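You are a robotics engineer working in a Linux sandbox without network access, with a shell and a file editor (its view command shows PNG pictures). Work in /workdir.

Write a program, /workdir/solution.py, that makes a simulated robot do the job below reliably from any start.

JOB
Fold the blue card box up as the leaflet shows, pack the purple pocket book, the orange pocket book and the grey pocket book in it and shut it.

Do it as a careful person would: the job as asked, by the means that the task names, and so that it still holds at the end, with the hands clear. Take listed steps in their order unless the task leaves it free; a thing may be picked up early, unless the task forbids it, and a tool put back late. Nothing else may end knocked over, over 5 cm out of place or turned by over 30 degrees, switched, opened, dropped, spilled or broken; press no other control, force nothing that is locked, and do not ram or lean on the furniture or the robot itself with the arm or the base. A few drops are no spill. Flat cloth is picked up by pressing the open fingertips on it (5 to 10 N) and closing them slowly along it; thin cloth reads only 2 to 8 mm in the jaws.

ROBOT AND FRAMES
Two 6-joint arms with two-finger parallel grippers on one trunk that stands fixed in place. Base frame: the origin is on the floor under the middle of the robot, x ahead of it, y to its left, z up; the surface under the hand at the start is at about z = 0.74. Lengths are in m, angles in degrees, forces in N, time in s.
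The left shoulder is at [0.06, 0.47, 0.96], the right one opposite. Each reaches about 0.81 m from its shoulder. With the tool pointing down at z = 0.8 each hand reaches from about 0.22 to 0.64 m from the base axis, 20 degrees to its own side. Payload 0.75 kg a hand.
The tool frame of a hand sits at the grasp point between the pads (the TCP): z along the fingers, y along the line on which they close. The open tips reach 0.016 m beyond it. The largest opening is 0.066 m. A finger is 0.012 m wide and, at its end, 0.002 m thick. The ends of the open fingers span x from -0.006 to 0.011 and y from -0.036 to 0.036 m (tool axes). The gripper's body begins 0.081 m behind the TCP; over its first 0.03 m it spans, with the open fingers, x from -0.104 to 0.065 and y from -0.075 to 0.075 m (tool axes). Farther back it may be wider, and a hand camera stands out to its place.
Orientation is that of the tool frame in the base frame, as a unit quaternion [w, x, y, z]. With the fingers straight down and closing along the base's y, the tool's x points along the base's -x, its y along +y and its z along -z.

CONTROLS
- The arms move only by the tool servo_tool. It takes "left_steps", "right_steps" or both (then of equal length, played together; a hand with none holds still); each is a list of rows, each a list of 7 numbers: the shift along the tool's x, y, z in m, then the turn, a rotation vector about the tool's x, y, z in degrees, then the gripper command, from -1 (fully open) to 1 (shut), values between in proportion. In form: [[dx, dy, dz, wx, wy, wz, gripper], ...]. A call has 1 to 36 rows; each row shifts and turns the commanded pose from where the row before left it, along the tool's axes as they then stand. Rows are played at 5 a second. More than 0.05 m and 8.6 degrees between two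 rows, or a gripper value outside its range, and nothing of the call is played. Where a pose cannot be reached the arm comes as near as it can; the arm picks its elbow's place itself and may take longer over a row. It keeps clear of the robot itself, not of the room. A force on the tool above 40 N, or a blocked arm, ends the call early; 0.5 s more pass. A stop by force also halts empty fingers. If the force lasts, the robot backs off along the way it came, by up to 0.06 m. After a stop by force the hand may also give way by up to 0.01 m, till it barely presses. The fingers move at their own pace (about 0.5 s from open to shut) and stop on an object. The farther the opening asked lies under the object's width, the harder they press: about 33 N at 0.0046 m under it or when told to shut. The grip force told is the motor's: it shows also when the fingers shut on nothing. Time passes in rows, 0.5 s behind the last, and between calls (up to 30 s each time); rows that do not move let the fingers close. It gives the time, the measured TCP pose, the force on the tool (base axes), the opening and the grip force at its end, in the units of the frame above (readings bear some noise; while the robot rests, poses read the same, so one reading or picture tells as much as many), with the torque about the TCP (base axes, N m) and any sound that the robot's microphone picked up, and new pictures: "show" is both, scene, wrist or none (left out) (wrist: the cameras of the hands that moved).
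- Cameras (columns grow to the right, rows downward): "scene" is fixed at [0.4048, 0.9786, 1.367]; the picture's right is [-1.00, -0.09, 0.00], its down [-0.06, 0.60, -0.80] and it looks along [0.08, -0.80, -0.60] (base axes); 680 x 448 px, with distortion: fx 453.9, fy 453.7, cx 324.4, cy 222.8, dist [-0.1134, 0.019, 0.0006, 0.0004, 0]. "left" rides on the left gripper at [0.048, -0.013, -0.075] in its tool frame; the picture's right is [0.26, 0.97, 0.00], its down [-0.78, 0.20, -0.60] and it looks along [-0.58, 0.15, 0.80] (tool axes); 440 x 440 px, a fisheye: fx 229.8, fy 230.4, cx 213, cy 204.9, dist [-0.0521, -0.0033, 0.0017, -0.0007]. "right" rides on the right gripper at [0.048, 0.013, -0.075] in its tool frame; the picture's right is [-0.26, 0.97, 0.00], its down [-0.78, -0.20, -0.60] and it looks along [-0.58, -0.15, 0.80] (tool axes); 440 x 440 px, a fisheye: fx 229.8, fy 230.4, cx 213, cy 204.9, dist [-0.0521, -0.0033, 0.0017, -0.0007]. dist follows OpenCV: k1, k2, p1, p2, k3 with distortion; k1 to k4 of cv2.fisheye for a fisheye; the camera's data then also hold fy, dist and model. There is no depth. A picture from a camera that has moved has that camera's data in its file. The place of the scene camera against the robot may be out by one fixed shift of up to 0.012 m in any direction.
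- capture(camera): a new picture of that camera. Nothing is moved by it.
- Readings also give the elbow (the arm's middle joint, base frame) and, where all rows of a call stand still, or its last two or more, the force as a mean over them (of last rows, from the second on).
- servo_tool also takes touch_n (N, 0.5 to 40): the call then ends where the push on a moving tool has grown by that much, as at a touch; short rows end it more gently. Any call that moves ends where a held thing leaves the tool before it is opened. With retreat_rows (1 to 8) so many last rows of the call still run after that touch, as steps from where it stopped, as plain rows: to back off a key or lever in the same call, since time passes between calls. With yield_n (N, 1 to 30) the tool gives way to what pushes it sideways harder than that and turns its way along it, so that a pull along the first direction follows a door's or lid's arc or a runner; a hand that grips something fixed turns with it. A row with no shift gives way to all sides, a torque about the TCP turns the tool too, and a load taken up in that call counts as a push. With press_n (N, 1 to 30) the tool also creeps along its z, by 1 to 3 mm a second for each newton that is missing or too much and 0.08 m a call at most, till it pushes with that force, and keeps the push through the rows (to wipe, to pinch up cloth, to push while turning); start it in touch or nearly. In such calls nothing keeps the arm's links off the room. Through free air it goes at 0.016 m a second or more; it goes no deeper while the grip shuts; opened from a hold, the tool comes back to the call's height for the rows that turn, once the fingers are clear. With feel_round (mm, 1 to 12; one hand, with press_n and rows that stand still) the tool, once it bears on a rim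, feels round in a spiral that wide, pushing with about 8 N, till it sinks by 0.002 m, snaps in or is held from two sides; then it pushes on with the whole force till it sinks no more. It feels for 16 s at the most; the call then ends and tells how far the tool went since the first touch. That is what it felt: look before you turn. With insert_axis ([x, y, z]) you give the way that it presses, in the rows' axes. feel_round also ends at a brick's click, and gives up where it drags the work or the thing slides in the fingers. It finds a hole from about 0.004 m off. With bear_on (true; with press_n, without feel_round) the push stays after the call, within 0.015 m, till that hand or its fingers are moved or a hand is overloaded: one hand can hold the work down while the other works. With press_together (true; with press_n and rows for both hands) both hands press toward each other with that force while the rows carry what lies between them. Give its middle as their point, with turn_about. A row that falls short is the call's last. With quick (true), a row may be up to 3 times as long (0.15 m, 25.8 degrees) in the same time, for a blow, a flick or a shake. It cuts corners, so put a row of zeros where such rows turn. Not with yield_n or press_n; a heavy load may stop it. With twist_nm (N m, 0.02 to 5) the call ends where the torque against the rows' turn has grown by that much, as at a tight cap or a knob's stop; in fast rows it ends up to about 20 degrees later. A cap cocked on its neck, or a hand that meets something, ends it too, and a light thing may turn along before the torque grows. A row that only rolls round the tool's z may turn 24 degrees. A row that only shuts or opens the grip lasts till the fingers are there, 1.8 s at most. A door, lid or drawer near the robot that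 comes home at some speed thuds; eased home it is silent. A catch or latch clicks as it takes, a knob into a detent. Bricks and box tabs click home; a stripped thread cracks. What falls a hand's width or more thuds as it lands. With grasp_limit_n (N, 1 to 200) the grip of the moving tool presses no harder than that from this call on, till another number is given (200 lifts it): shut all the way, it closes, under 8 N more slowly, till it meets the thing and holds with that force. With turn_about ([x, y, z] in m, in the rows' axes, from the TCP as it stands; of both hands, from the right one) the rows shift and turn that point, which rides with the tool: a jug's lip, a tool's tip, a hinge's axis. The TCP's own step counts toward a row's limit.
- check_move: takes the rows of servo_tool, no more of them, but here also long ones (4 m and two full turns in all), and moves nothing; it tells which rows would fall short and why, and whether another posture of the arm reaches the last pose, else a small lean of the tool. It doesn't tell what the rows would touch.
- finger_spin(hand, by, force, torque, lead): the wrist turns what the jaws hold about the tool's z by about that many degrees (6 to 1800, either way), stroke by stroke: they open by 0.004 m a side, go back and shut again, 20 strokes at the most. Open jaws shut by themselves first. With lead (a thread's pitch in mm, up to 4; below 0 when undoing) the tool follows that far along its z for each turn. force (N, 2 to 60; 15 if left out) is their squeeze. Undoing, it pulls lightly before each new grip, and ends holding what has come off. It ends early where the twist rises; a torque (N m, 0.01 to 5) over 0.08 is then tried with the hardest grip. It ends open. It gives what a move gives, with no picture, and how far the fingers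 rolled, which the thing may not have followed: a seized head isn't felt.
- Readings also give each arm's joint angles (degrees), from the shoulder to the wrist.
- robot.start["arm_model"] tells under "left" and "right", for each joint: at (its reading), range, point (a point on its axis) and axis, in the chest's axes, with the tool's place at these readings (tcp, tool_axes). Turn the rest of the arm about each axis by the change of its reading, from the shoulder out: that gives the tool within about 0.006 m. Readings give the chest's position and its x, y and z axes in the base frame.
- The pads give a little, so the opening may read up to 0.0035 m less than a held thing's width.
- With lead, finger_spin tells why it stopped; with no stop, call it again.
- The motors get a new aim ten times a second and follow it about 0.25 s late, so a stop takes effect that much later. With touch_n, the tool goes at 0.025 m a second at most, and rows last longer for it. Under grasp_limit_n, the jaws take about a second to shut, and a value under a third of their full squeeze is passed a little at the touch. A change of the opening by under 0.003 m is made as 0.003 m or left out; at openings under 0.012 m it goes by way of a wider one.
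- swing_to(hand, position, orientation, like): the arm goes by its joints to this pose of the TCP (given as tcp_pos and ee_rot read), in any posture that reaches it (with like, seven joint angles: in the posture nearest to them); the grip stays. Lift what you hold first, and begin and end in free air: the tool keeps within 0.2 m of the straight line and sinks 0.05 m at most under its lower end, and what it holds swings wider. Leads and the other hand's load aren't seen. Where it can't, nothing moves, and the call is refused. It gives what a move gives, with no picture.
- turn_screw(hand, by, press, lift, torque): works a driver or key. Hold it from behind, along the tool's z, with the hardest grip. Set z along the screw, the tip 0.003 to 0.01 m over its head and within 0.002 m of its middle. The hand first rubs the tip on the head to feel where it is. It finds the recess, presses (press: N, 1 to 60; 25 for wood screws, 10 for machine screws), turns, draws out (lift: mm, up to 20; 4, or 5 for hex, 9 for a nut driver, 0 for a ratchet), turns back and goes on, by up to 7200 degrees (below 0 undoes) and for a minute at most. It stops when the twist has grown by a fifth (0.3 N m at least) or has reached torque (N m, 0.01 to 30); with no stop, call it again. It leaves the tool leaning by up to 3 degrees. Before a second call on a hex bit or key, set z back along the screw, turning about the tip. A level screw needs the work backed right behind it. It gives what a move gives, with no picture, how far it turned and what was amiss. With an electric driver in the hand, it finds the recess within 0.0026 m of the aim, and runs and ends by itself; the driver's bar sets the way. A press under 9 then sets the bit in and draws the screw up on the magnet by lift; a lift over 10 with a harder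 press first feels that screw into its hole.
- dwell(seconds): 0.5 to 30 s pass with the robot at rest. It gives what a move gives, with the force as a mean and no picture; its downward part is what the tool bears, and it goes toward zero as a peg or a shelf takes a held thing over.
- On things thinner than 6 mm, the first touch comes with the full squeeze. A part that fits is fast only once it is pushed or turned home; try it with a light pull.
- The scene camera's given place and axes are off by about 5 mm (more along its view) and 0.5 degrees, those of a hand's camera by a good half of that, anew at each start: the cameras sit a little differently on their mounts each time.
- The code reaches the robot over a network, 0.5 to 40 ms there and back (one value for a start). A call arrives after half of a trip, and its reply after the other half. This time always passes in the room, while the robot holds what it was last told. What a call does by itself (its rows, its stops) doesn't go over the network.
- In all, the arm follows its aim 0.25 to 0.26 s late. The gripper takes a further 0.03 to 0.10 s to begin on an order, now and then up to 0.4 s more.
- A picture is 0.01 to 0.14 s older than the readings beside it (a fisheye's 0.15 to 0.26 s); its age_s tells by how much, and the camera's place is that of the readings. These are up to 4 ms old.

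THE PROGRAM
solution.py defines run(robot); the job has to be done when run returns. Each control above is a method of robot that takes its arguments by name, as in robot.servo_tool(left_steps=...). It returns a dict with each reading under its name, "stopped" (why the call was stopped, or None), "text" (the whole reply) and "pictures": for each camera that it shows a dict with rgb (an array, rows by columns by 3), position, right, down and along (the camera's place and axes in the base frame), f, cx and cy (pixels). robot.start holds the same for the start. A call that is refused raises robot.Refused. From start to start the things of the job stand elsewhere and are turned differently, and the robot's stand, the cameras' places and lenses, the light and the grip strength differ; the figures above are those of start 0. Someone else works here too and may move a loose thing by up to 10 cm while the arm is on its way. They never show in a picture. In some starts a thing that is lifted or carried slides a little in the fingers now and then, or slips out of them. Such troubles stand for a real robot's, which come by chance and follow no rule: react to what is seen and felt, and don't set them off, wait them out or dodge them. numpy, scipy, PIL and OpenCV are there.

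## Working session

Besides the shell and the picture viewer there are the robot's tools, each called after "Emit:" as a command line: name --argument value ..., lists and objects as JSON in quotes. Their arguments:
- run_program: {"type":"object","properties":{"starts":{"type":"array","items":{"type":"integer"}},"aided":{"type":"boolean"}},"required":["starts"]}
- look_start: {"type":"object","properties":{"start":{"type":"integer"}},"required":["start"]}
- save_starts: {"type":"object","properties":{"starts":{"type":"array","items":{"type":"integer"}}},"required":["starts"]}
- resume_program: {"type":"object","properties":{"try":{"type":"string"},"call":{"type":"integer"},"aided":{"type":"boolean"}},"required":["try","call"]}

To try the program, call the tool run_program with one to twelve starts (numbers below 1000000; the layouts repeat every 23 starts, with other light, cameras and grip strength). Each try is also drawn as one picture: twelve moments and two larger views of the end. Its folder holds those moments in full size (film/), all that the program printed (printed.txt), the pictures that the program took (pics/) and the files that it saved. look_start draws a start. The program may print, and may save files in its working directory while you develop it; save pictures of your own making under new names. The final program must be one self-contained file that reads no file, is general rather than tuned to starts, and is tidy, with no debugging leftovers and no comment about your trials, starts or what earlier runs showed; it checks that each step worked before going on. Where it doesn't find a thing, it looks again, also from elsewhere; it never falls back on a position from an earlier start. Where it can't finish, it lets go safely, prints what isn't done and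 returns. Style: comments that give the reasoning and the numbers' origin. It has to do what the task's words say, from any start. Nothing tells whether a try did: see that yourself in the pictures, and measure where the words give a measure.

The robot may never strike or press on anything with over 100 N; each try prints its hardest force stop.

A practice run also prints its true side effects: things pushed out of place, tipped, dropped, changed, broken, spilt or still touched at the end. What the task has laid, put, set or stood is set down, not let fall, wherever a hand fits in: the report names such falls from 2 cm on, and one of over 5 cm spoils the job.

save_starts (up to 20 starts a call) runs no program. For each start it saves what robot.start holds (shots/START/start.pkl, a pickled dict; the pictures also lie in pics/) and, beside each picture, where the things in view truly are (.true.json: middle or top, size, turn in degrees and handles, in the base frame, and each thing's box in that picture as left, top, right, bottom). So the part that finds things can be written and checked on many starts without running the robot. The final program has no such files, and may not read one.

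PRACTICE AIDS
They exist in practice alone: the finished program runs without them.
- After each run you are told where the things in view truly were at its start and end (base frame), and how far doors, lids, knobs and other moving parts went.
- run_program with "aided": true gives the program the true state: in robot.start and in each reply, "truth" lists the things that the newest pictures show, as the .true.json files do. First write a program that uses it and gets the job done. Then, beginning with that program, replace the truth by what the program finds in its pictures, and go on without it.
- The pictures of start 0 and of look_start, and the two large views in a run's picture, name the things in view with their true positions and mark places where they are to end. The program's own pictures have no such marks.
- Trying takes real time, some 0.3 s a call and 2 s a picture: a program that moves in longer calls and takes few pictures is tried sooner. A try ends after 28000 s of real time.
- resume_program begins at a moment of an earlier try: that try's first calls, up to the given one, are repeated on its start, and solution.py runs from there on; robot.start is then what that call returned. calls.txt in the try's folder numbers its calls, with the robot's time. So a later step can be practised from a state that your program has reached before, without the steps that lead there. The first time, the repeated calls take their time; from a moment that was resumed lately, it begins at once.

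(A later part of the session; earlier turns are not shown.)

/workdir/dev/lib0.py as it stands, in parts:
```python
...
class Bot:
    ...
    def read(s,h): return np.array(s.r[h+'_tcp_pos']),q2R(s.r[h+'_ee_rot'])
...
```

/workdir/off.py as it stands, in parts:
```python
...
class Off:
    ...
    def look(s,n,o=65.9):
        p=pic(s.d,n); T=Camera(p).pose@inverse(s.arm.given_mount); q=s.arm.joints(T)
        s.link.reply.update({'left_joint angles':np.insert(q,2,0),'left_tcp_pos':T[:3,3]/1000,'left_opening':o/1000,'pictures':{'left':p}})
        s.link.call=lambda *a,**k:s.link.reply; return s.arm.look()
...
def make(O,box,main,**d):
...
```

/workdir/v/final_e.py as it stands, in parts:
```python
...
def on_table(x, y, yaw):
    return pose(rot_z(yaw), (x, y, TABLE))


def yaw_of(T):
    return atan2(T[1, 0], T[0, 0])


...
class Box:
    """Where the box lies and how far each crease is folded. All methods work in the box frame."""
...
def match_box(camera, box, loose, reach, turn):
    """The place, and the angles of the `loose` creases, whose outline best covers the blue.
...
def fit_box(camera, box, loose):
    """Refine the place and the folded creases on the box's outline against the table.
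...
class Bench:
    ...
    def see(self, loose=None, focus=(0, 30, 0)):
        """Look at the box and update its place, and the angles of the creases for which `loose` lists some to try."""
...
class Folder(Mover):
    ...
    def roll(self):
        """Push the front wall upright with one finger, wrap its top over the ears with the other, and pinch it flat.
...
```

View /workdir/v/a.png

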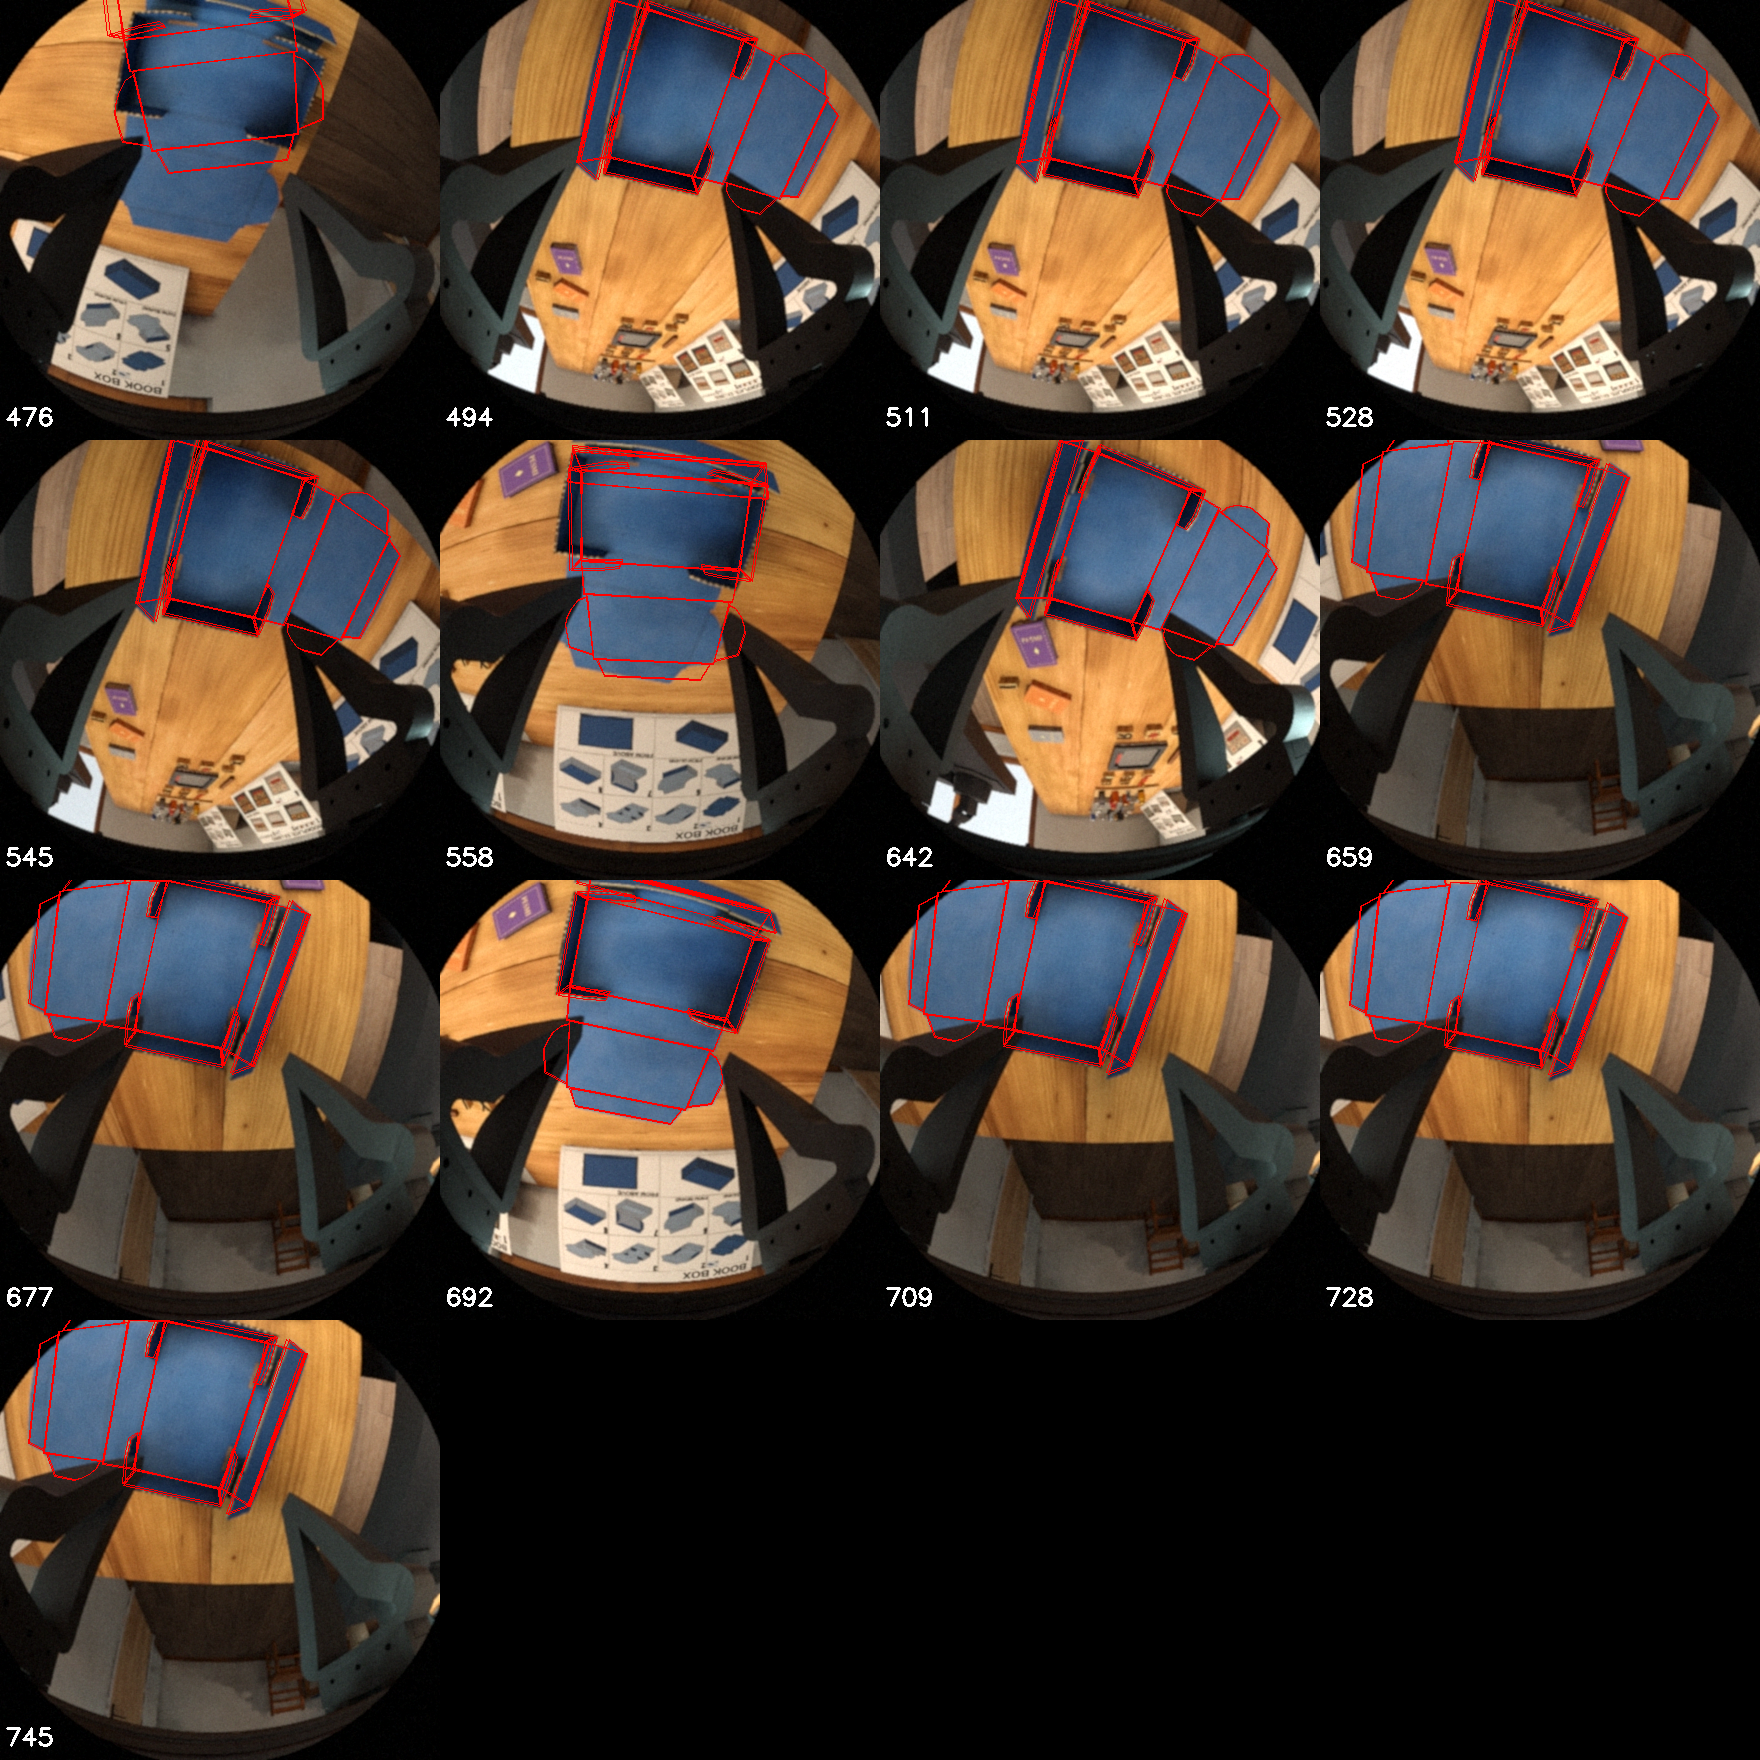

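```bash
cd /workdir && cat > o1.py <<'E'
exec(open('off.py').read())
O=Off('runs/108_start154',on_table(428,298,-71))
box=Box(on_table(436,222,-100),{'left side':92,'right side':92,'left front ear':88,'left back ear':88,'right front ear':88,'right back ear':88,'wall top':86,'front wall':44.5}); ims=[]
c=O.look(558); loose={}
b,a=match_box(c,box,loose,30,8); box,k=fit_box(c,b,loose)
print(round(a,2),k,box.place[:2,3],round(yaw_of(box.place),1))
make(O,box,'    J.see(); J.roll(); J.see({"front wall": np.arange(0, 91, 2)}, (0, 0, 0))\n',books={})
E
python3 o1.py
```

```text
7 14 0.7299089940431808 [ 0.01  0.12 -0.27 -4.11 -0.65 -2.73] [ 44.73 -12.16 -72.94] [435.12 308.4 ] -70.68066717340905
0.99 173 [433.39 215.81] -101.2
```

Emit:
resume_program --try "108_start154" --call 505 --aided true

```text
start 154: the program ran to its end; ended at 1013 s after 84 calls; force stops 0; side effects: none; picture: runs/112_start154/film.png
truly, at the start (base frame, m): blue card box middle [0.428, 0.298, 0.741], turned -71.0 degrees; purple pocket book middle [0.341, 0.031, 0.748], turned 13.0 degrees; blue card box inside top [0.43, 0.299, 0.743], turned -71.0 degrees; orange pocket book middle [0.505, 0.063, 0.748], turned -110.0 degrees; grey pocket book middle [0.333, -0.239, 0.748], turned -87.0 degrees; letter i block middle [0.279, -0.06, 0.752], turned -82.0 degrees; blue card box right front ear middle [0.384, 0.146, 0.741], turned to -0.0 degrees (shut 90.0, open 0.0); blue card box right side middle [0.47, 0.174, 0.741], turned to 0.0 degrees (shut 90.0, open 0.0); blue card box left side middle [0.386, 0.422, 0.741], turned to 0.0 degrees (shut 90.0, open 0.0); blue card box left back ear middle [0.47, 0.45, 0.741], turned to 0.0 degrees (shut 90.0, open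 0.0); letter r block middle [0.517, -0.214, 0.752], turned -90.0 degrees; blue card box back wall middle [0.512, 0.326, 0.741], turned to -0.0 degrees (shut 90.0, open 0.0); blue card box left front ear middle [0.301, 0.393, 0.741], turned to -0.0 degrees (shut 90.0, open 0.0); blue card box left lid wing middle [0.555, 0.467, 0.741], turned to 0.0 degrees (shut 90.0, open 0.0); blue card box inner wall middle [0.293, 0.253, 0.741], turned to -0.0 degrees (shut 90.0, open 0.0); blue card box wall top middle [0.318, 0.262, 0.741], turned to -0.0 degrees (shut 90.0, open 0.0)
truly, at the end (base frame, m): blue card box middle [0.443, 0.2, 0.742], turned -102.0 degrees; purple pocket book middle [0.341, 0.031, 0.748], turned 13.0 degrees; blue card box inside top [0.444, 0.199, 0.743], turned -102.0 degrees; orange pocket book middle [0.349, -0.097, 0.748], turned -119.0 degrees; grey pocket book middle [0.333, -0.239, 0.748], turned -87.0 degrees; blue card box inner wall middle [0.366, 0.216, 0.801], turned to 74.6 degrees (shut 90.0, open 0.0); blue card box front wall middle [0.366, 0.216, 0.761], turned to 52.5 degrees (shut 90.0, open 0.0); blue card box right front ear middle [0.366, 0.137, 0.766], turned to 87.7 degrees (shut 90.0, open 0.0); blue card box left front ear middle [0.399, 0.288, 0.765], turned to 88.6 degrees (shut 90.0, open 0.0); blue card box right side middle [0.42, 0.096, 0.766], turned to 89.7 degrees (shut 90.0, open 0.0); blue card box right back ear middle [0.486, 0.109, 0.766], turned to 87.8 degrees (shut 90.0, open 0.0); blue card box left side middle [0.465, 0.303, 0.766], turned to 91.9 degrees (shut 90.0, open 0.0); blue card box left back ear middle [0.52, 0.264, 0.765], turned to 86.9 degrees (shut 90.0, open 0.0); blue card box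 back wall middle [0.529, 0.181, 0.742], turned to -0.0 degrees (shut 90.0, open 0.0); blue card box lid middle [0.61, 0.164, 0.742], turned to 0.1 degrees (shut 90.0, open 0.0); blue card box right lid wing middle [0.588, 0.046, 0.742], turned to 0.3 degrees (shut 90.0, open 0.0)
truly, parts that move: blue card box right front ear turns from 90 (shut) to 0 (open) degrees: -0 at the start, -42.3 to 150.3 on the way, 87.7 at the end; blue card box right side turns from 90 (shut) to 0 (open) degrees: 0 at the start, 0 to 152.4 on the way, 89.7 at the end; blue card box left side turns from 90 (shut) to 0 (open) degrees: 0 at the start, 0 to 158.3 on the way, 91.9 at the end; blue card box left back ear turns from 90 (shut) to 0 (open) degrees: 0 at the start, -70.5 to 150.1 on the way, 86.9 at the end; blue card box back wall turns from 90 (shut) to 0 (open) degrees: -0 at the start, -0.8 to 2 on the way, -0 at the end; blue card box left front ear turns from 90 (shut) to 0 (open) degrees: -0 at the start, -70.5 to 149.1 on the way, 88.6 at the end; blue card box left lid wing turns from 90 (shut) to 0 (open) degrees: 0 at the start, 0 to 0.4 on the way, 0.4 at the end; blue card box inner wall turns from 90 (shut) to 0 (open) degrees: -0 at the start, -0.1 to 133.8 on the way, 74.6 at the end
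```

```bash
cd /workdir && cat runs/112_start154/out.txt | sed -e 's/LBE=[^ ]* //; s/RBE=[^ ]* //; s/tilt.*//' | cut -c1-200 | head -48; tail -3 runs/112_start154/out.txt
```

```text
#3 see 0.99 169 err [-12.1   6.8] 0.7 rs+4 fw-8 wt+74 iw-69 LS=91.9 RS=87.8 LFE=88.7 RFE=87.7 FW=52.2 WT=12 IW=68.6 | box [0.424, 0.205, 0.742] -102 
#11 hold tips [86.8 25.4 56.6] [86.8 25.4 56.6] open 0.0 24.3 F [ 3. -3. 22.] RS=92 LFE=88.6 RFE=88.6 FW=52.2 WT=12 IW=68.6 | box [0.424, 0.205, 0.741] -102 
#19 push tips [ 36.  -64.5  39.5] [36.   1.5 39.6] open 66.0 1.5 F [ -4. -10.   2.] LS=91.9 RS=91.9 LFE=90 RFE=90 FW=90.5 WT=12 IW=68.6 | box [0.425, 0.205, 0.741] -102 
#20 lean tips [ 36.6 -67.2  38.1] [ 36.2 -17.9  81.8] open 65.9 1.0 F [ 2. -0.  1.] LS=91.9 RS=92 LFE=89.5 RFE=90 FW=85.2 WT=12 IW=68.6 | box [0.425, 0.205, 0.741] -102 
#21 over tips [ 35.6 -65.6  38.2] [ 35.3 -26.   73.7] open 53.2 0.8 F [ 1. -1.  4.] LS=91.9 RS=91.8 LFE=89.6 RFE=89.5 FW=87.4 WT=11.9 IW=68.6 | box [0.425, 0.205, 0.741] -102 
#22 wrap tips [ 34.3 -64.1  39.1] [ 34.4 -18.6  61.2] open 50.6 1.0 F [-3. -6.  1.] LS=91.9 RS=91.8 LFE=89.6 RFE=89.6 FW=89.6 WT=11.9 IW=75.5 | box [0.426, 0.205, 0.741] -102 
#23 wrap tips [ 34.5 -64.2  38. ] [ 34.6 -17.4  42.3] open 47.0 2.4 F [-3. -6.  4.] LS=91.9 RS=91.8 LFE=89.6 RFE=89.6 FW=89.1 WT=11.4 IW=96.3 | box [0.426, 0.205, 0.741] -102 
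#24 wrap tips [ 35.5 -65.4  22.9] [ 35.6 -22.4  22.9] open 43.0 2.2 F [ 0. -0. -1.] LS=91.9 RS=91.7 LFE=89.3 RFE=89.3 FW=76.8 WT=12.5 IW=110.6 | box [0.433, 0.202, 0.742] -103 
#25 wrap tips [ 35.7 -58.8  15.2] [ 35.6 -20.4  16.4] open 38.4 29.1 F [-1. -2. 19.] LS=92 RS=91.9 LFE=89.4 RFE=90.5 FW=81.1 WT=5 IW=121.8 | box [0.434, 0.202, 0.741] -103 
#27 shut tips [ 35.1 -61.4  10. ] [ 34.4 -27.2   8.6] open 34.2 30.8 F [3. 6. 0.] LS=91.9 RS=91.9 LFE=89.5 RFE=89.5 FW=86 WT=6.2 IW=128.6 | box [0.43, 0.204, 0.742] -102 
#28 shut tips [ 34.5 -62.7   8.9] [ 33.7 -29.    8.5] open 33.8 29.1 F [3. 7. 0.] LS=91.9 RS=92 LFE=89.5 RFE=89.5 FW=86 WT=6.7 IW=128.5 | box [0.428, 0.206, 0.743] -102 
#29 shut tips [ 34.6 -63.5   8.8] [ 33.5 -29.5   9.5] open 34.1 30.0 F [3. 8. 0.] LS=91.9 RS=92 LFE=89.5 RFE=89.5 FW=85.8 WT=7.5 IW=127.5 | box [0.427, 0.207, 0.744] -101 
#30 shut tips [ 34.4 -64.1   8.3] [ 33.1 -29.6  10.4] open 34.6 31.6 F [3. 8. 0.] LS=91.9 RS=92 LFE=89.5 RFE=89.5 FW=85.5 WT=8 IW=126.5 | box [0.427, 0.207, 0.745] -101 
#31 shut tips [ 34.2 -64.3   8.2] [ 32.8 -29.5  11.5] open 35.0 33.2 F [ 4.  8. -0.] LS=91.9 RS=92 LFE=89.5 RFE=89.5 FW=85.1 WT=8 IW=125.8 | box [0.426, 0.208, 0.746] -101 
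#32 shut tips [ 34.1 -64.4   8.2] [ 32.6 -28.9  12.7] open 35.8 32.5 F [ 3.  8. -0.] LS=91.9 RS=92 LFE=89.5 RFE=89.5 FW=84.6 WT=8 IW=124.7 | box [0.426, 0.208, 0.746] -101 
#34 shut tips [ 36.8 -65.1   6.1] [ 36.5 -33.5   4.7] open 31.6 31.3 F [ 2.  5. -0.] LS=91.9 RS=91.9 LFE=89.5 RFE=89.5 FW=87.1 WT=12.8 IW=127.3 | box [0.425, 0.203, 0.742] -103 
#35 shut tips [ 34.9 -66.9   5.9] [ 34.8 -35.5   5.4] open 31.4 31.0 F [ 3.  6. -0.] LS=91.9 RS=91.9 LFE=89.5 RFE=89.5 FW=87.1 WT=12.7 IW=127.4 BW=-0.5 | box [0.424, 0.204, 0.744] -104 
#36 shut tips [ 35.3 -67.1   6.2] [ 35.2 -35.7   6.9] open 31.4 31.0 F [ 3.  6. -0.] LS=91.9 RS=91.9 LFE=89.5 RFE=89.5 FW=87.1 WT=12.7 IW=127.4 BW=-0.5 | box [0.424, 0.204, 0.747] -104 
#37 shut tips [ 35.2 -68.1   5.2] [ 34.8 -36.5   6.9] open 31.7 31.5 F [ 4.  8. -0.] LS=91.9 RS=91.9 LFE=89.5 RFE=89.5 FW=87 WT=12.2 IW=127.7 BW=-0.5 | box [0.423, 0.205, 0.747] -103 
#38 shut tips [ 35.1 -68.9   4.9] [ 34.5 -36.8   7.4] open 32.2 32.7 F [ 5.  8. -0.] LS=91.9 RS=91.9 LFE=89.5 RFE=89.5 FW=86.9 WT=11.6 IW=127.7 BW=-0.5 | box [0.422, 0.206, 0.747] -103 
#39 shut tips [ 34.9 -68.8   4.9] [ 34.1 -36.2   8.7] open 32.8 32.7 F [5. 7. 0.] LS=91.9 RS=91.9 LFE=89.5 RFE=89.5 FW=86.6 WT=11.4 IW=127.1 BW=-0.5 | box [0.422, 0.206, 0.748] -103 
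#41 shut tips [ 35.6 -63.5   6. ] [ 35.3 -31.9   4.7] open 31.6 30.2 F [2. 5. 0.] LS=91.9 RS=91.9 LFE=89.5 RFE=89.5 FW=87.1 WT=13.7 IW=126.6 | box [0.427, 0.203, 0.742] -103 
#42 shut tips [ 35.1 -67.    5.4] [ 34.9 -35.6   5. ] open 31.4 30.7 F [ 3.  6. -0.] LS=91.9 RS=91.9 LFE=89.5 RFE=89.5 FW=87.1 WT=13.5 IW=126.9 BW=-0.5 | box [0.424, 0.205, 0.743] -103 
#43 shut tips [ 35.4 -66.8   5.3] [ 35.1 -35.4   5.9] open 31.4 31.1 F [3. 6. 0.] LS=91.9 RS=91.9 LFE=89.5 RFE=89.5 FW=87.1 WT=13.4 IW=126.9 BW=-0.5 | box [0.424, 0.204, 0.745] -103 
#44 shut tips [ 35.5 -66.8   5.3] [ 35.3 -35.5   7. ] open 31.4 30.6 F [3. 5. 0.] LS=91.9 RS=91.9 LFE=89.5 RFE=89.5 FW=87.1 WT=13.4 IW=127 BW=-0.5 | box [0.424, 0.204, 0.747] -104 
#45 shut tips [ 35.6 -66.9   4.7] [ 35.2 -35.4   7.3] open 31.6 30.4 F [5. 8. 0.] LS=91.9 RS=91.9 LFE=89.5 RFE=89.5 FW=87.1 WT=12.6 IW=127.6 BW=-0.5 | box [0.424, 0.204, 0.748] -103 
#46 shut tips [ 35.4 -67.7   4.1] [ 34.8 -36.    7.9] open 32.0 32.4 F [6. 8. 0.] LS=91.9 RS=91.8 LFE=89.5 RFE=89.5 FW=87 WT=12.1 IW=127.7 BW=-0.5 | box [0.423, 0.205, 0.749] -103 
#48 shut tips [ 34.7 -66.3   6. ] [ 34.2 -35.    4.7] open 31.4 28.9 F [3. 5. 0.] LS=91.9 RS=91.6 LFE=89.5 RFE=89.5 FW=87.1 WT=13.3 IW=127 | box [0.425, 0.205, 0.742] -103 
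#49 shut tips [ 34.5 -67.    5.3] [ 34.2 -35.6   4.9] open 31.4 29.2 F [3. 6. 0.] LS=91.9 RS=91.6 LFE=89.5 RFE=89.5 FW=87.1 WT=13.3 IW=127.1 BW=-0.5 | box [0.424, 0.205, 0.743] -104 
#50 shut tips [ 34.9 -66.8   5.3] [ 34.6 -35.4   5.8] open 31.4 29.4 F [ 3.  6. -0.] LS=91.9 RS=91.6 LFE=89.5 RFE=89.5 FW=87.1 WT=13.3 IW=127.1 BW=-0.5 | box [0.424, 0.205, 0.745] -104 
#51 shut tips [ 35.3 -66.9   5.7] [ 35.1 -35.6   7.5] open 31.4 28.6 F [ 3.  5. -0.] LS=91.9 RS=91.6 LFE=89.5 RFE=89.5 FW=87.2 WT=13.3 IW=127.1 BW=-0.5 | box [0.424, 0.204, 0.748] -104 
#52 shut tips [ 35.3 -66.9   4.5] [ 34.9 -35.6   7.3] open 31.4 29.6 F [ 5.  8. -0.] LS=91.9 RS=91.6 LFE=89.5 RFE=89.5 FW=87.1 WT=12.8 IW=127.5 BW=-0.5 | box [0.424, 0.205, 0.749] -104 
#53 shut tips [ 35.  -68.    3.9] [ 34.4 -36.3   7.6] open 31.9 30.0 F [ 5.  8. -0.] LS=91.9 RS=91.6 LFE=89.5 RFE=89.5 FW=87 WT=12.5 IW=127.6 BW=-0.5 | box [0.423, 0.205, 0.749] -103 
#55 shut tips [ 35.4 -62.3   7.8] [ 34.9 -30.8   6.7] open 31.6 29.3 F [ 2.  5. -2.] LS=91.9 RS=91.6 LFE=89.6 RFE=89.5 FW=87.4 WT=11.5 IW=128.8 BW=1.5 | box [0.428, 0.203, 0.743] -104 
#56 shut tips [ 35.7 -66.7   5.8] [ 35.4 -35.3   5.3] open 31.4 29.7 F [ 3.  6. -4.] LS=91.9 RS=91.6 LFE=89.6 RFE=89.5 FW=87.4 WT=11.5 IW=128.9 | box [0.424, 0.203, 0.743] -104 
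#57 shut tips [ 35.5 -67.3   5.6] [ 35.3 -36.    6.2] open 31.4 29.7 F [ 3.  6. -4.] LS=91.9 RS=91.6 LFE=89.6 RFE=89.5 FW=87.4 WT=11.6 IW=128.9 BW=-0.5 | box [0.424, 0.204, 0.745] -104 
#58 shut tips [ 35.5 -67.3   5.5] [ 35.4 -35.9   7.2] open 31.4 29.1 F [ 3.  6. -4.] LS=91.9 RS=91.6 LFE=89.6 RFE=89.5 FW=87.4 WT=11.6 IW=128.9 BW=-0.5 | box [0.424, 0.203, 0.747] -104 
#59 shut tips [ 35.3 -66.9   5.5] [ 35.3 -35.6   8.3] open 31.4 29.5 F [ 3.  6. -4.] LS=91.9 RS=91.6 LFE=89.6 RFE=89.5 FW=87.4 WT=11.6 IW=128.9 BW=-0.5 | box [0.424, 0.204, 0.749] -104 
#60 shut tips [ 34.6 -67.2   3.9] [ 34.3 -35.8   7.7] open 31.6 29.7 F [ 5.  8. -5.] LS=91.9 RS=91.5 LFE=89.5 RFE=89.5 FW=87.3 WT=11.6 IW=128.7 BW=-0.5 | box [0.424, 0.205, 0.749] -104 
#62 shut tips [ 35.8 -64.7   6.5] [ 35.4 -33.    5.1] open 31.8 32.0 F [ 2.  5. -4.] LS=91.9 RS=89.8 LFE=88.9 RFE=88 FW=62.9 WT=11.7 IW=77 | box [0.445, 0.2, 0.742] -102 
#63 shut tips [ 35.3 -66.4   6.2] [ 35.  -34.6   5.8] open 31.8 31.9 F [ 3.  6. -4.] LS=91.9 RS=89.8 LFE=88.8 RFE=87.8 FW=60.9 WT=11.7 IW=77 | box [0.444, 0.201, 0.742] -102 
#64 shut tips [ 35.4 -66.8   6.5] [ 35.1 -35.    7.1] open 31.8 30.8 F [ 3.  6. -4.] LS=91.9 RS=89.8 LFE=88.7 RFE=87.7 FW=58.5 WT=11.7 IW=77 BW=0.5 | box [0.443, 0.2, 0.743] -102 
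#65 shut tips [ 35.5 -67.4   6. ] [ 35.2 -35.7   7.7] open 31.8 31.5 F [ 3.  6. -4.] LS=91.9 RS=89.8 LFE=88.7 RFE=87.7 FW=56.4 WT=11.7 IW=77 BW=0.5 | box [0.443, 0.2, 0.743] -102 
#66 shut tips [ 35.4 -66.7   5.5] [ 35.1 -35.1   8.3] open 31.7 31.6 F [ 3.  5. -4.] LS=91.9 RS=89.8 LFE=88.7 RFE=87.7 FW=55.2 WT=11.7 IW=76.2 BW=0.5 | box [0.443, 0.2, 0.743] -102 
#67 shut tips [ 35.2 -67.1   5.3] [ 34.9 -35.7   9.2] open 31.7 30.9 F [ 3.  5. -4.] LS=91.9 RS=89.8 LFE=88.6 RFE=87.7 FW=54 WT=11.7 IW=75.4 BW=0.5 | box [0.442, 0.201, 0.743] -102 
#69 shut tips [ 35.3 -65.2   5.8] [ 35.  -33.8   4.5] open 31.4 30.1 F [ 2.  5. -4.] LS=91.9 RS=89.7 LFE=88.8 RFE=87.8 FW=61.1 WT=11.7 IW=77.7 | box [0.446, 0.199, 0.742] -102 
#70 shut tips [ 34.3 -66.2   6. ] [ 34.1 -34.8   5.7] open 31.4 30.1 F [ 3.  6. -4.] LS=91.9 RS=89.7 LFE=88.8 RFE=87.7 FW=58.9 WT=11.7 IW=77.8 | box [0.446, 0.2, 0.742] -103 
#71 shut tips [ 34.8 -66.7   5.8] [ 34.6 -35.3   6.4] open 31.4 30.6 F [ 3.  6. -4.] LS=91.9 RS=89.7 LFE=88.7 RFE=87.7 FW=56.9 WT=11.7 IW=77.8 | box [0.445, 0.2, 0.743] -102 
#73 shut tips [ 34.5 -66.5   5.8] [ 34.2 -35.3   8.7] open 31.4 30.3 F [ 3.  6. -4.] LS=91.9 RS=89.7 LFE=88.7 RFE=87.7 LBE=86.9 RBE=87.8 FW=54.4 WT=11.7 IW=76 | box [0.444, 0.2, 0.743] -102 tilt 1
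#74 shut tips [ 35.1 -67.1   5.3] [ 34.7 -35.9   9.1] open 31.4 30.4 F [ 3.  5. -4.] LS=91.9 RS=89.7 LFE=88.6 RFE=87.7 LBE=86.9 RBE=87.8 FW=54.1 WT=11.6 IW=74.6 | box [0.442, 0.2, 0.743] -102 tilt 1
#84 see 0.99 204 err [-11.8   7. ] 0.9 rs+2 fw-10 wt+74 iw-75 LS=91.9 RS=89.7 LFE=88.6 RFE=87.7 LBE=86.9 RBE=87.8 FW=52.5 WT=11.6 IW=74.6 | box [0.443, 0.2, 0.742] -102 tilt 0
```

```bash
cd /workdir && for f in $(ls -t runs/*/out.txt | head -90); do l=$(grep -m1 " hold tips" $f | grep -o "FW=.* |"); [ -n "$l" ] && echo "$f $l"; done; cat src/40_blank.py | sed -n 1,152p
```

```text
runs/112_start154/out.txt FW=52.2 WT=12 IW=68.6 |
runs/107_start139/out.txt FW=50.1 WT=72.8 |
runs/104_start95/out.txt FW=89.6 WT=95 IW=85.4 RW=92.7 |
runs/103_start119/out.txt FW=51 WT=69.2 IW=1.4 |
runs/103_start120/out.txt FW=49.1 WT=75.2 RW=0.6 |
runs/103_start107/out.txt FW=50.3 WT=75.6 IW=1 |
runs/103_start95/out.txt FW=50.4 WT=73.7 IW=1.3 |
runs/102_start118/out.txt FW=49.4 WT=74.5 IW=0.5 |
runs/102_start95/out.txt FW=50.7 WT=70.2 IW=1.4 |
runs/102_start102/out.txt FW=47.6 WT=83.7 IW=1.5 RW=0.7 |
runs/102_start104/out.txt FW=47 WT=82.8 IW=0.9 |
runs/102_start113/out.txt FW=50.6 WT=72.3 IW=0.8 RW=0.5 |
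runs/097_start80/out.txt FW=47.4 WT=79.4 IW=0.7 |
runs/097_start83/out.txt FW=48.3 WT=74.9 IW=-0.9 |
runs/093_start67/out.txt FW=47 WT=78.8 IW=0.5 RW=0.5 |
runs/093_start61/out.txt FW=48.8 WT=79.3 IW=0.9 |
runs/093_start57/out.txt FW=42.9 WT=83.3 IW=1.5 |
runs/093_start68/out.txt FW=46.4 WT=81.5 IW=0.5 |
runs/093_start49/out.txt FW=49.9 WT=78.2 IW=0.5 |
runs/093_start69/out.txt FW=49.1 WT=78.4 IW=0.5 |
runs/092_start63/out.txt FW=49.4 WT=65.2 IW=4.2 |
runs/092_start59/out.txt FW=47 WT=80.3 IW=0.7 RW=0.8 |
runs/092_start48/out.txt FW=49.6 WT=71.6 IW=1.4 RW=0.6 |
runs/092_start66/out.txt FW=44.8 WT=84.3 IW=1.1 |
runs/092_start53/out.txt FW=50.2 WT=73 RW=0.5 |
runs/092_start65/out.txt FW=51 WT=69.5 IW=1.3 |
runs/092_start52/out.txt FW=48.6 WT=78.2 RW=0.5 |
runs/092_start62/out.txt FW=47.3 WT=80.5 IW=0.7 RW=0.8 |
runs/092_start55/out.txt FW=51.5 WT=75.7 IW=-0.5 |
runs/092_start57/out.txt FW=45 WT=82.5 IW=1.4 |
runs/091_start51/out.txt FW=47.5 WT=78.9 RW=0.6 |
runs/091_start60/out.txt FW=49.5 WT=78.6 IW=0.5 RW=0.5 |
runs/091_start64/out.txt FW=47.3 WT=80 IW=0.7 |
runs/091_start24/out.txt FW=42 WT=82 IW=1.4 |
runs/091_start27/out.txt FW=45.4 WT=83.3 IW=1.4 |
runs/091_start33/out.txt FW=46.8 WT=78.7 IW=0.6 RW=0.7 |
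runs/090_start31/out.txt FW=46.5 WT=79.1 IW=0.5 RW=0.5 |
runs/090_start45/out.txt FW=46.6 WT=80.3 IW=0.6 |
runs/090_start33/out.txt FW=47.4 WT=80.2 IW=0.8 |
runs/090_start35/out.txt FW=50.9 WT=80 IW=0.8 |
runs/090_start27/out.txt FW=50.6 WT=69.4 IW=1.4 |
runs/089_start21/out.txt FW=90.5 WT=91.9 IW=87.3 RW=94 |
runs/086_start11/out.txt FW=47 WT=81.1 IW=0.6 |
runs/086_start19/out.txt FW=44.1 WT=84.4 IW=1.4 |
runs/086_start0/out.txt FW=47.4 WT=81.8 IW=0.6 |
runs/086_start21/out.txt FW=48.3 WT=75.3 IW=0.5 RW=0.5 |
runs/086_start8/out.txt FW=50.7 WT=70.5 RW=0.8 |
runs/085_start19/out.txt FW=43 WT=82.6 IW=1.4 RW=0.5 |
runs/085_start21/out.txt FW=51 WT=70.7 RW=0.8 |
runs/085_start0/out.txt FW=50.9 WT=72.4 |
runs/085_start11/out.txt FW=46.9 WT=81.5 IW=0.6 |
runs/085_start12/out.txt FW=40.3 WT=83.6 IW=1.4 RW=0.5 |
runs/080_start11/out.txt FW=43.5 WT=82.6 IW=1.4 |
runs/080_start0/out.txt FW=25 WT=84.4 IW=1.5 |
runs/079_start2/out.txt FW=89.4 WT=92.3 IW=86.9 RW=91.8 |
runs/078_start2/out.txt FW=89.4 WT=92.3 IW=86.9 RW=91.8 |
runs/077_start2/out.txt FW=89.4 WT=91.4 IW=87.7 RW=91.8 |
runs/075_start2/out.txt FW=89.4 WT=92 IW=87.1 RW=91.8 |
runs/074_start2/out.txt FW=89.4 WT=91.4 IW=87.7 RW=91.8 |
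runs/072_start2/out.txt FW=48.7 WT=76.7 IW=5.6 |
runs/071_start2/out.txt FW=48.7 WT=76.7 IW=5.6 |
runs/070_start2/out.txt FW=48.7 WT=76.7 IW=5.6 |
runs/069_start2/out.txt FW=48.7 WT=76.7 IW=5.6 |
runs/068_start2/out.txt FW=48.7 WT=76.7 IW=5.6 |
# --------------------------------------------------------------------------------- the flat blank

# The box frame has its origin on the table under the middle of the base, x along the base's long
# side and y towards the lid. The outline (right half) was measured in hand camera pictures.
CARD = 3.0    # the card's thickness
HALF_OUTLINE = [(0, -165.3), (42, -165.3), (43, -168.2), (75, -168.2), (76, -165.3), (101, -165.3),
                (104.2, -119), (106.2, -112), (106.2, -64), (109.8, -64), (109.8, -120.7),
                (143.5, -120.7), (153, -100), (153, -61), (154.8, -61), (154.8, 61), (152.8, 61),
                (152.8, 95.3), (143.2, 116), (110, 116), (110, 64), (106.2, 64), (106.2, 112),
                (102.2, 112), (102.2, 117.5), (115, 122.4), (126.7, 134.7), (137.2, 151.8),
                (142, 164.5), (142, 207.8), (102.2, 222.8), (102.2, 230), (96.3, 230), (86.3, 269.1),
                (0, 269.1)]
OUTLINE = np.array(HALF_OUTLINE + [(-x, y) for x, y in HALF_OUTLINE[-2:0:-1]], float)
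SLOTS = [np.array([(x, -60), (x, -55.3), (x + 36, -55.3), (x + 36, -60)]) for x in (41, -77)]


def edge_samples(polygon, spacing=3.0):
    """Points along the longer edges of an anticlockwise polygon, with their outward normals."""
    points, normals = [], []
    for a, b in zip(polygon, np.roll(polygon, -1, 0)):
        length = np.linalg.norm(b - a)
        if length >= 12:
            t = (b - a) / length
            for s in np.arange(3, length - 2.9, spacing):
                points.append([*(a + t * s), CARD])
                normals.append([t[1], -t[0], 0])
    return np.array(points), np.array(normals)


BLANK_EDGE, BLANK_NORMAL = (np.vstack(part) for part in zip(*map(edge_samples, [OUTLINE] + SLOTS)))


def match_blank(camera, centre, reach, yaws):
    """The place of the flat blank that best explains a picture's blue and wood, and its score."""
    step, half = 5.0, 300.0
    low, high = centre - reach - half, centre + reach + half
    blue = blueness(camera.plan_view(on_table(0, 0, 0), low, high + 1, step))
    evidence = (blue > 0.12).astype(np.float32) - (blue < -0.15)
    size = int(2 * half / step) + 1
    best = (-np.inf, None)
    for yaw in yaws:
        mask = np.zeros((size, size), np.uint8)
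        corners = (OUTLINE @ rot_z(yaw)[:2, :2].T + half) / step
        cv2.fillPoly(mask, [np.round(corners * 16).astype(np.int32)], 1, shift=4)
        template = 2.0 * mask - cv2.dilate(mask, np.ones((9, 9)))
        score = cv2.matchTemplate(evidence, template.astype(np.float32), cv2.TM_CCORR)
        row, column = np.unravel_index(np.argmax(score), score.shape)
        if score[row, column] / mask.sum() > best[0]:
            best = (score[row, column] / mask.sum(), on_table(*(low + half + step * vec(column, row)), yaw))
    return best


def nudged(T, x):
    """A pose shifted by x[:3] and turned about its own origin by x[3:], both in outer axes."""
    return pose(rot(x[3:6]) @ T[:3, :3], T[:3, 3] + x[:3])


def card_edge(camera, points, normals, radius):
    """Search the picture across some edge points for the steepest step from blue card to wood.

    Returns their pixels, their normals in the picture, the step's offset and whether one is there."""
    pixels = camera.project(points)
    tangent = camera.project(points + np.cross(Z, normals)) - pixels
    normal = tangent[:, ::-1] * [1, -1] / (np.linalg.norm(tangent, axis=1)[:, None] + 1e-9)
    normal *= np.sign(((camera.project(points + normals) - pixels) * normal).sum(1))[:, None]
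    s, index = np.arange(-radius - 2, radius + 2.01, 0.5), np.arange(len(points))
    line = pixels[:, None] + normal[:, None] * s[None, :, None]
    c = camera.sample(camera.rgb[..., 2] - camera.rgb[..., 0], line)
    b = camera.sample(camera.rgb.sum(-1) + 20, line) + 1e-3
    fall = c[:, 2:-6] - c[:, 6:-2]
    fits = (c[:, :-8] > 0.1 * b[:, :-8]) & (c[:, 8:] < -0.12 * b[:, 8:]) & (b[:, 8:] > 100)
    k = np.argmax(fall * fits * (1 - 0.3 * np.abs(s[4:-4]) / radius), 1)
    found = fits[index, k] & (k > 0) & (k < fall.shape[1] - 1) & (fall[index, k] > 20)
    k = np.clip(k, 1, fall.shape[1] - 2)
    before, peak, after = fall[index, k - 1], fall[index, k], fall[index, k + 1]
    between = np.clip(0.5 * (before - after) / np.minimum(before - 2 * peak + after, -1e-6), -1, 1)
    return pixels, normal, s[4:-4][k] + 0.5 * between, found


def fit_blank(camera, place):
    """Fit the camera's pose in the box frame to the flat blank's outline.

    Returns the pose, its information matrix and the number of edge points that agree with it."""
    T = inverse(place) @ camera.pose
    for radius in (20, 12, 6, 4, 3, 3):
        pixels, normal, offset, found = card_edge(camera.placed(T), BLANK_EDGE, BLANK_NORMAL, radius)
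        J = np.column_stack([((camera.project(BLANK_EDGE, nudged(T, d)) - pixels) * normal).sum(1) / 0.01
                             for d in 0.01 * np.eye(6)])
        damping = np.diag([0.003] * 3 + [0.02] * 3) * radius
        x = np.zeros(6)
        for n in range(8):
            weight = found / (1 + ((offset - J @ x) / max(0.4, 0.6 * radius / (2 + n))) ** 2)
            x = np.linalg.solve(J.T @ (J * weight[:, None]) + damping, J.T @ (weight * offset))
        T = nudged(T, x)
    return T, J.T @ (J * weight[:, None]), int((found & (np.abs(offset - J @ x) < 0.7)).sum())


def tip_corners(opening):
    return np.array([TIP_CORNER * (1, side, 1) + (0, side * opening / 2, 0) for side in (-1, 1)])


def find_tips(camera, mount):
    """The topmost pixels of the two fingertips, where they stand against the blue card."""
    blurred = cv2.GaussianBlur(camera.raw, (0, 0), 0.8)
    found = []
    for corner in tip_corners(camera.opening):
        x0, y0 = (camera.project(corner, mount) - (25, 35)).astype(int)
        patch = cv2.resize(blurred[y0:y0 + 70, x0:x0 + 50], None, fx=4, fy=4, interpolation=cv2.INTER_CUBIC)
        if blueness(patch[:20]).min() < 0.05:
            continue
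        contrast = patch[..., 2] - patch[..., 0]
        finger = contrast < (np.percentile(contrast[:40], 50) + np.percentile(contrast, 2)) / 2
        _, labels = cv2.connectedComponents(finger.astype(np.uint8))
        touching = labels[-1][labels[-1] > 0]
        if len(touching):
            rows, columns = np.nonzero(labels == np.bincount(touching).argmax())
            top = vec(columns[rows <= rows.min() + 1].mean(), rows.min())
            if 8 < top[0] < 192 and top[1] > 20:
                found.append((corner, (top + 0.5) / 4 - 0.5 + (x0, y0)))
    return found


def calibrate(arm, views, tips, box):
    """Find the joint offsets, camera mount and blank's place that best explain all views of it.

    Returns that place, and how far the worst of the views puts the blank from it."""
    # However many edge points it has, no view is trusted to better than 0.2 mm and 0.05 degrees.
    whiten = [np.linalg.cholesky(np.linalg.inv(np.linalg.inv(info) + np.diag([0.04] * 3 + [0.0025] * 3))).T
              for _, _, info in views]
    # A notch in the blank's outline may pass for a fingertip, but only a fingertip keeps its place from view to view.
    tips = [tip for tip in tips if sum(np.linalg.norm(tip[1] - pixel) < 1.5 for _, pixel in tips) > 1]

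    def unpack(x):
        mount = pose(arm.given_mount[:3, :3] @ rot(x[9:12]), arm.given_mount[:3, 3] + x[6:9])
        return x[:6], mount, on_table(*(box[:2, 3] + x[12:14]), yaw_of(box) + x[14])

    def residuals(x):
        offsets, mount, place = unpack(x)
        # The errors to be expected, from the robot's description.
        out = [x / vec(1, 1, 1, 4, 4, 4, 4, 4, 4, 0.4, 0.4, 0.4, 100, 100, 20)]
        for (camera, seen, _), W in zip(views, whiten):
            T = inverse(place) @ arm.forward(camera.joints + offsets) @ mount
            out.append(W @ np.r_[T[:3, 3] - seen[:3, 3], turn_of(T[:3, :3] @ seen[:3, :3].T)])
        out += [(views[0][0].project(corner, mount) - pixel) / 0.6 for corner, pixel in tips]
        return np.concatenate(out)

    x = gauss_newton(residuals, np.zeros(15))
    arm.offsets, arm.mount, place = unpack(x)
    return place, max(apart(place, arm.forward(camera.joints + arm.offsets) @ arm.mount @ inverse(seen))[0]
                      for camera, seen, _ in views)
```

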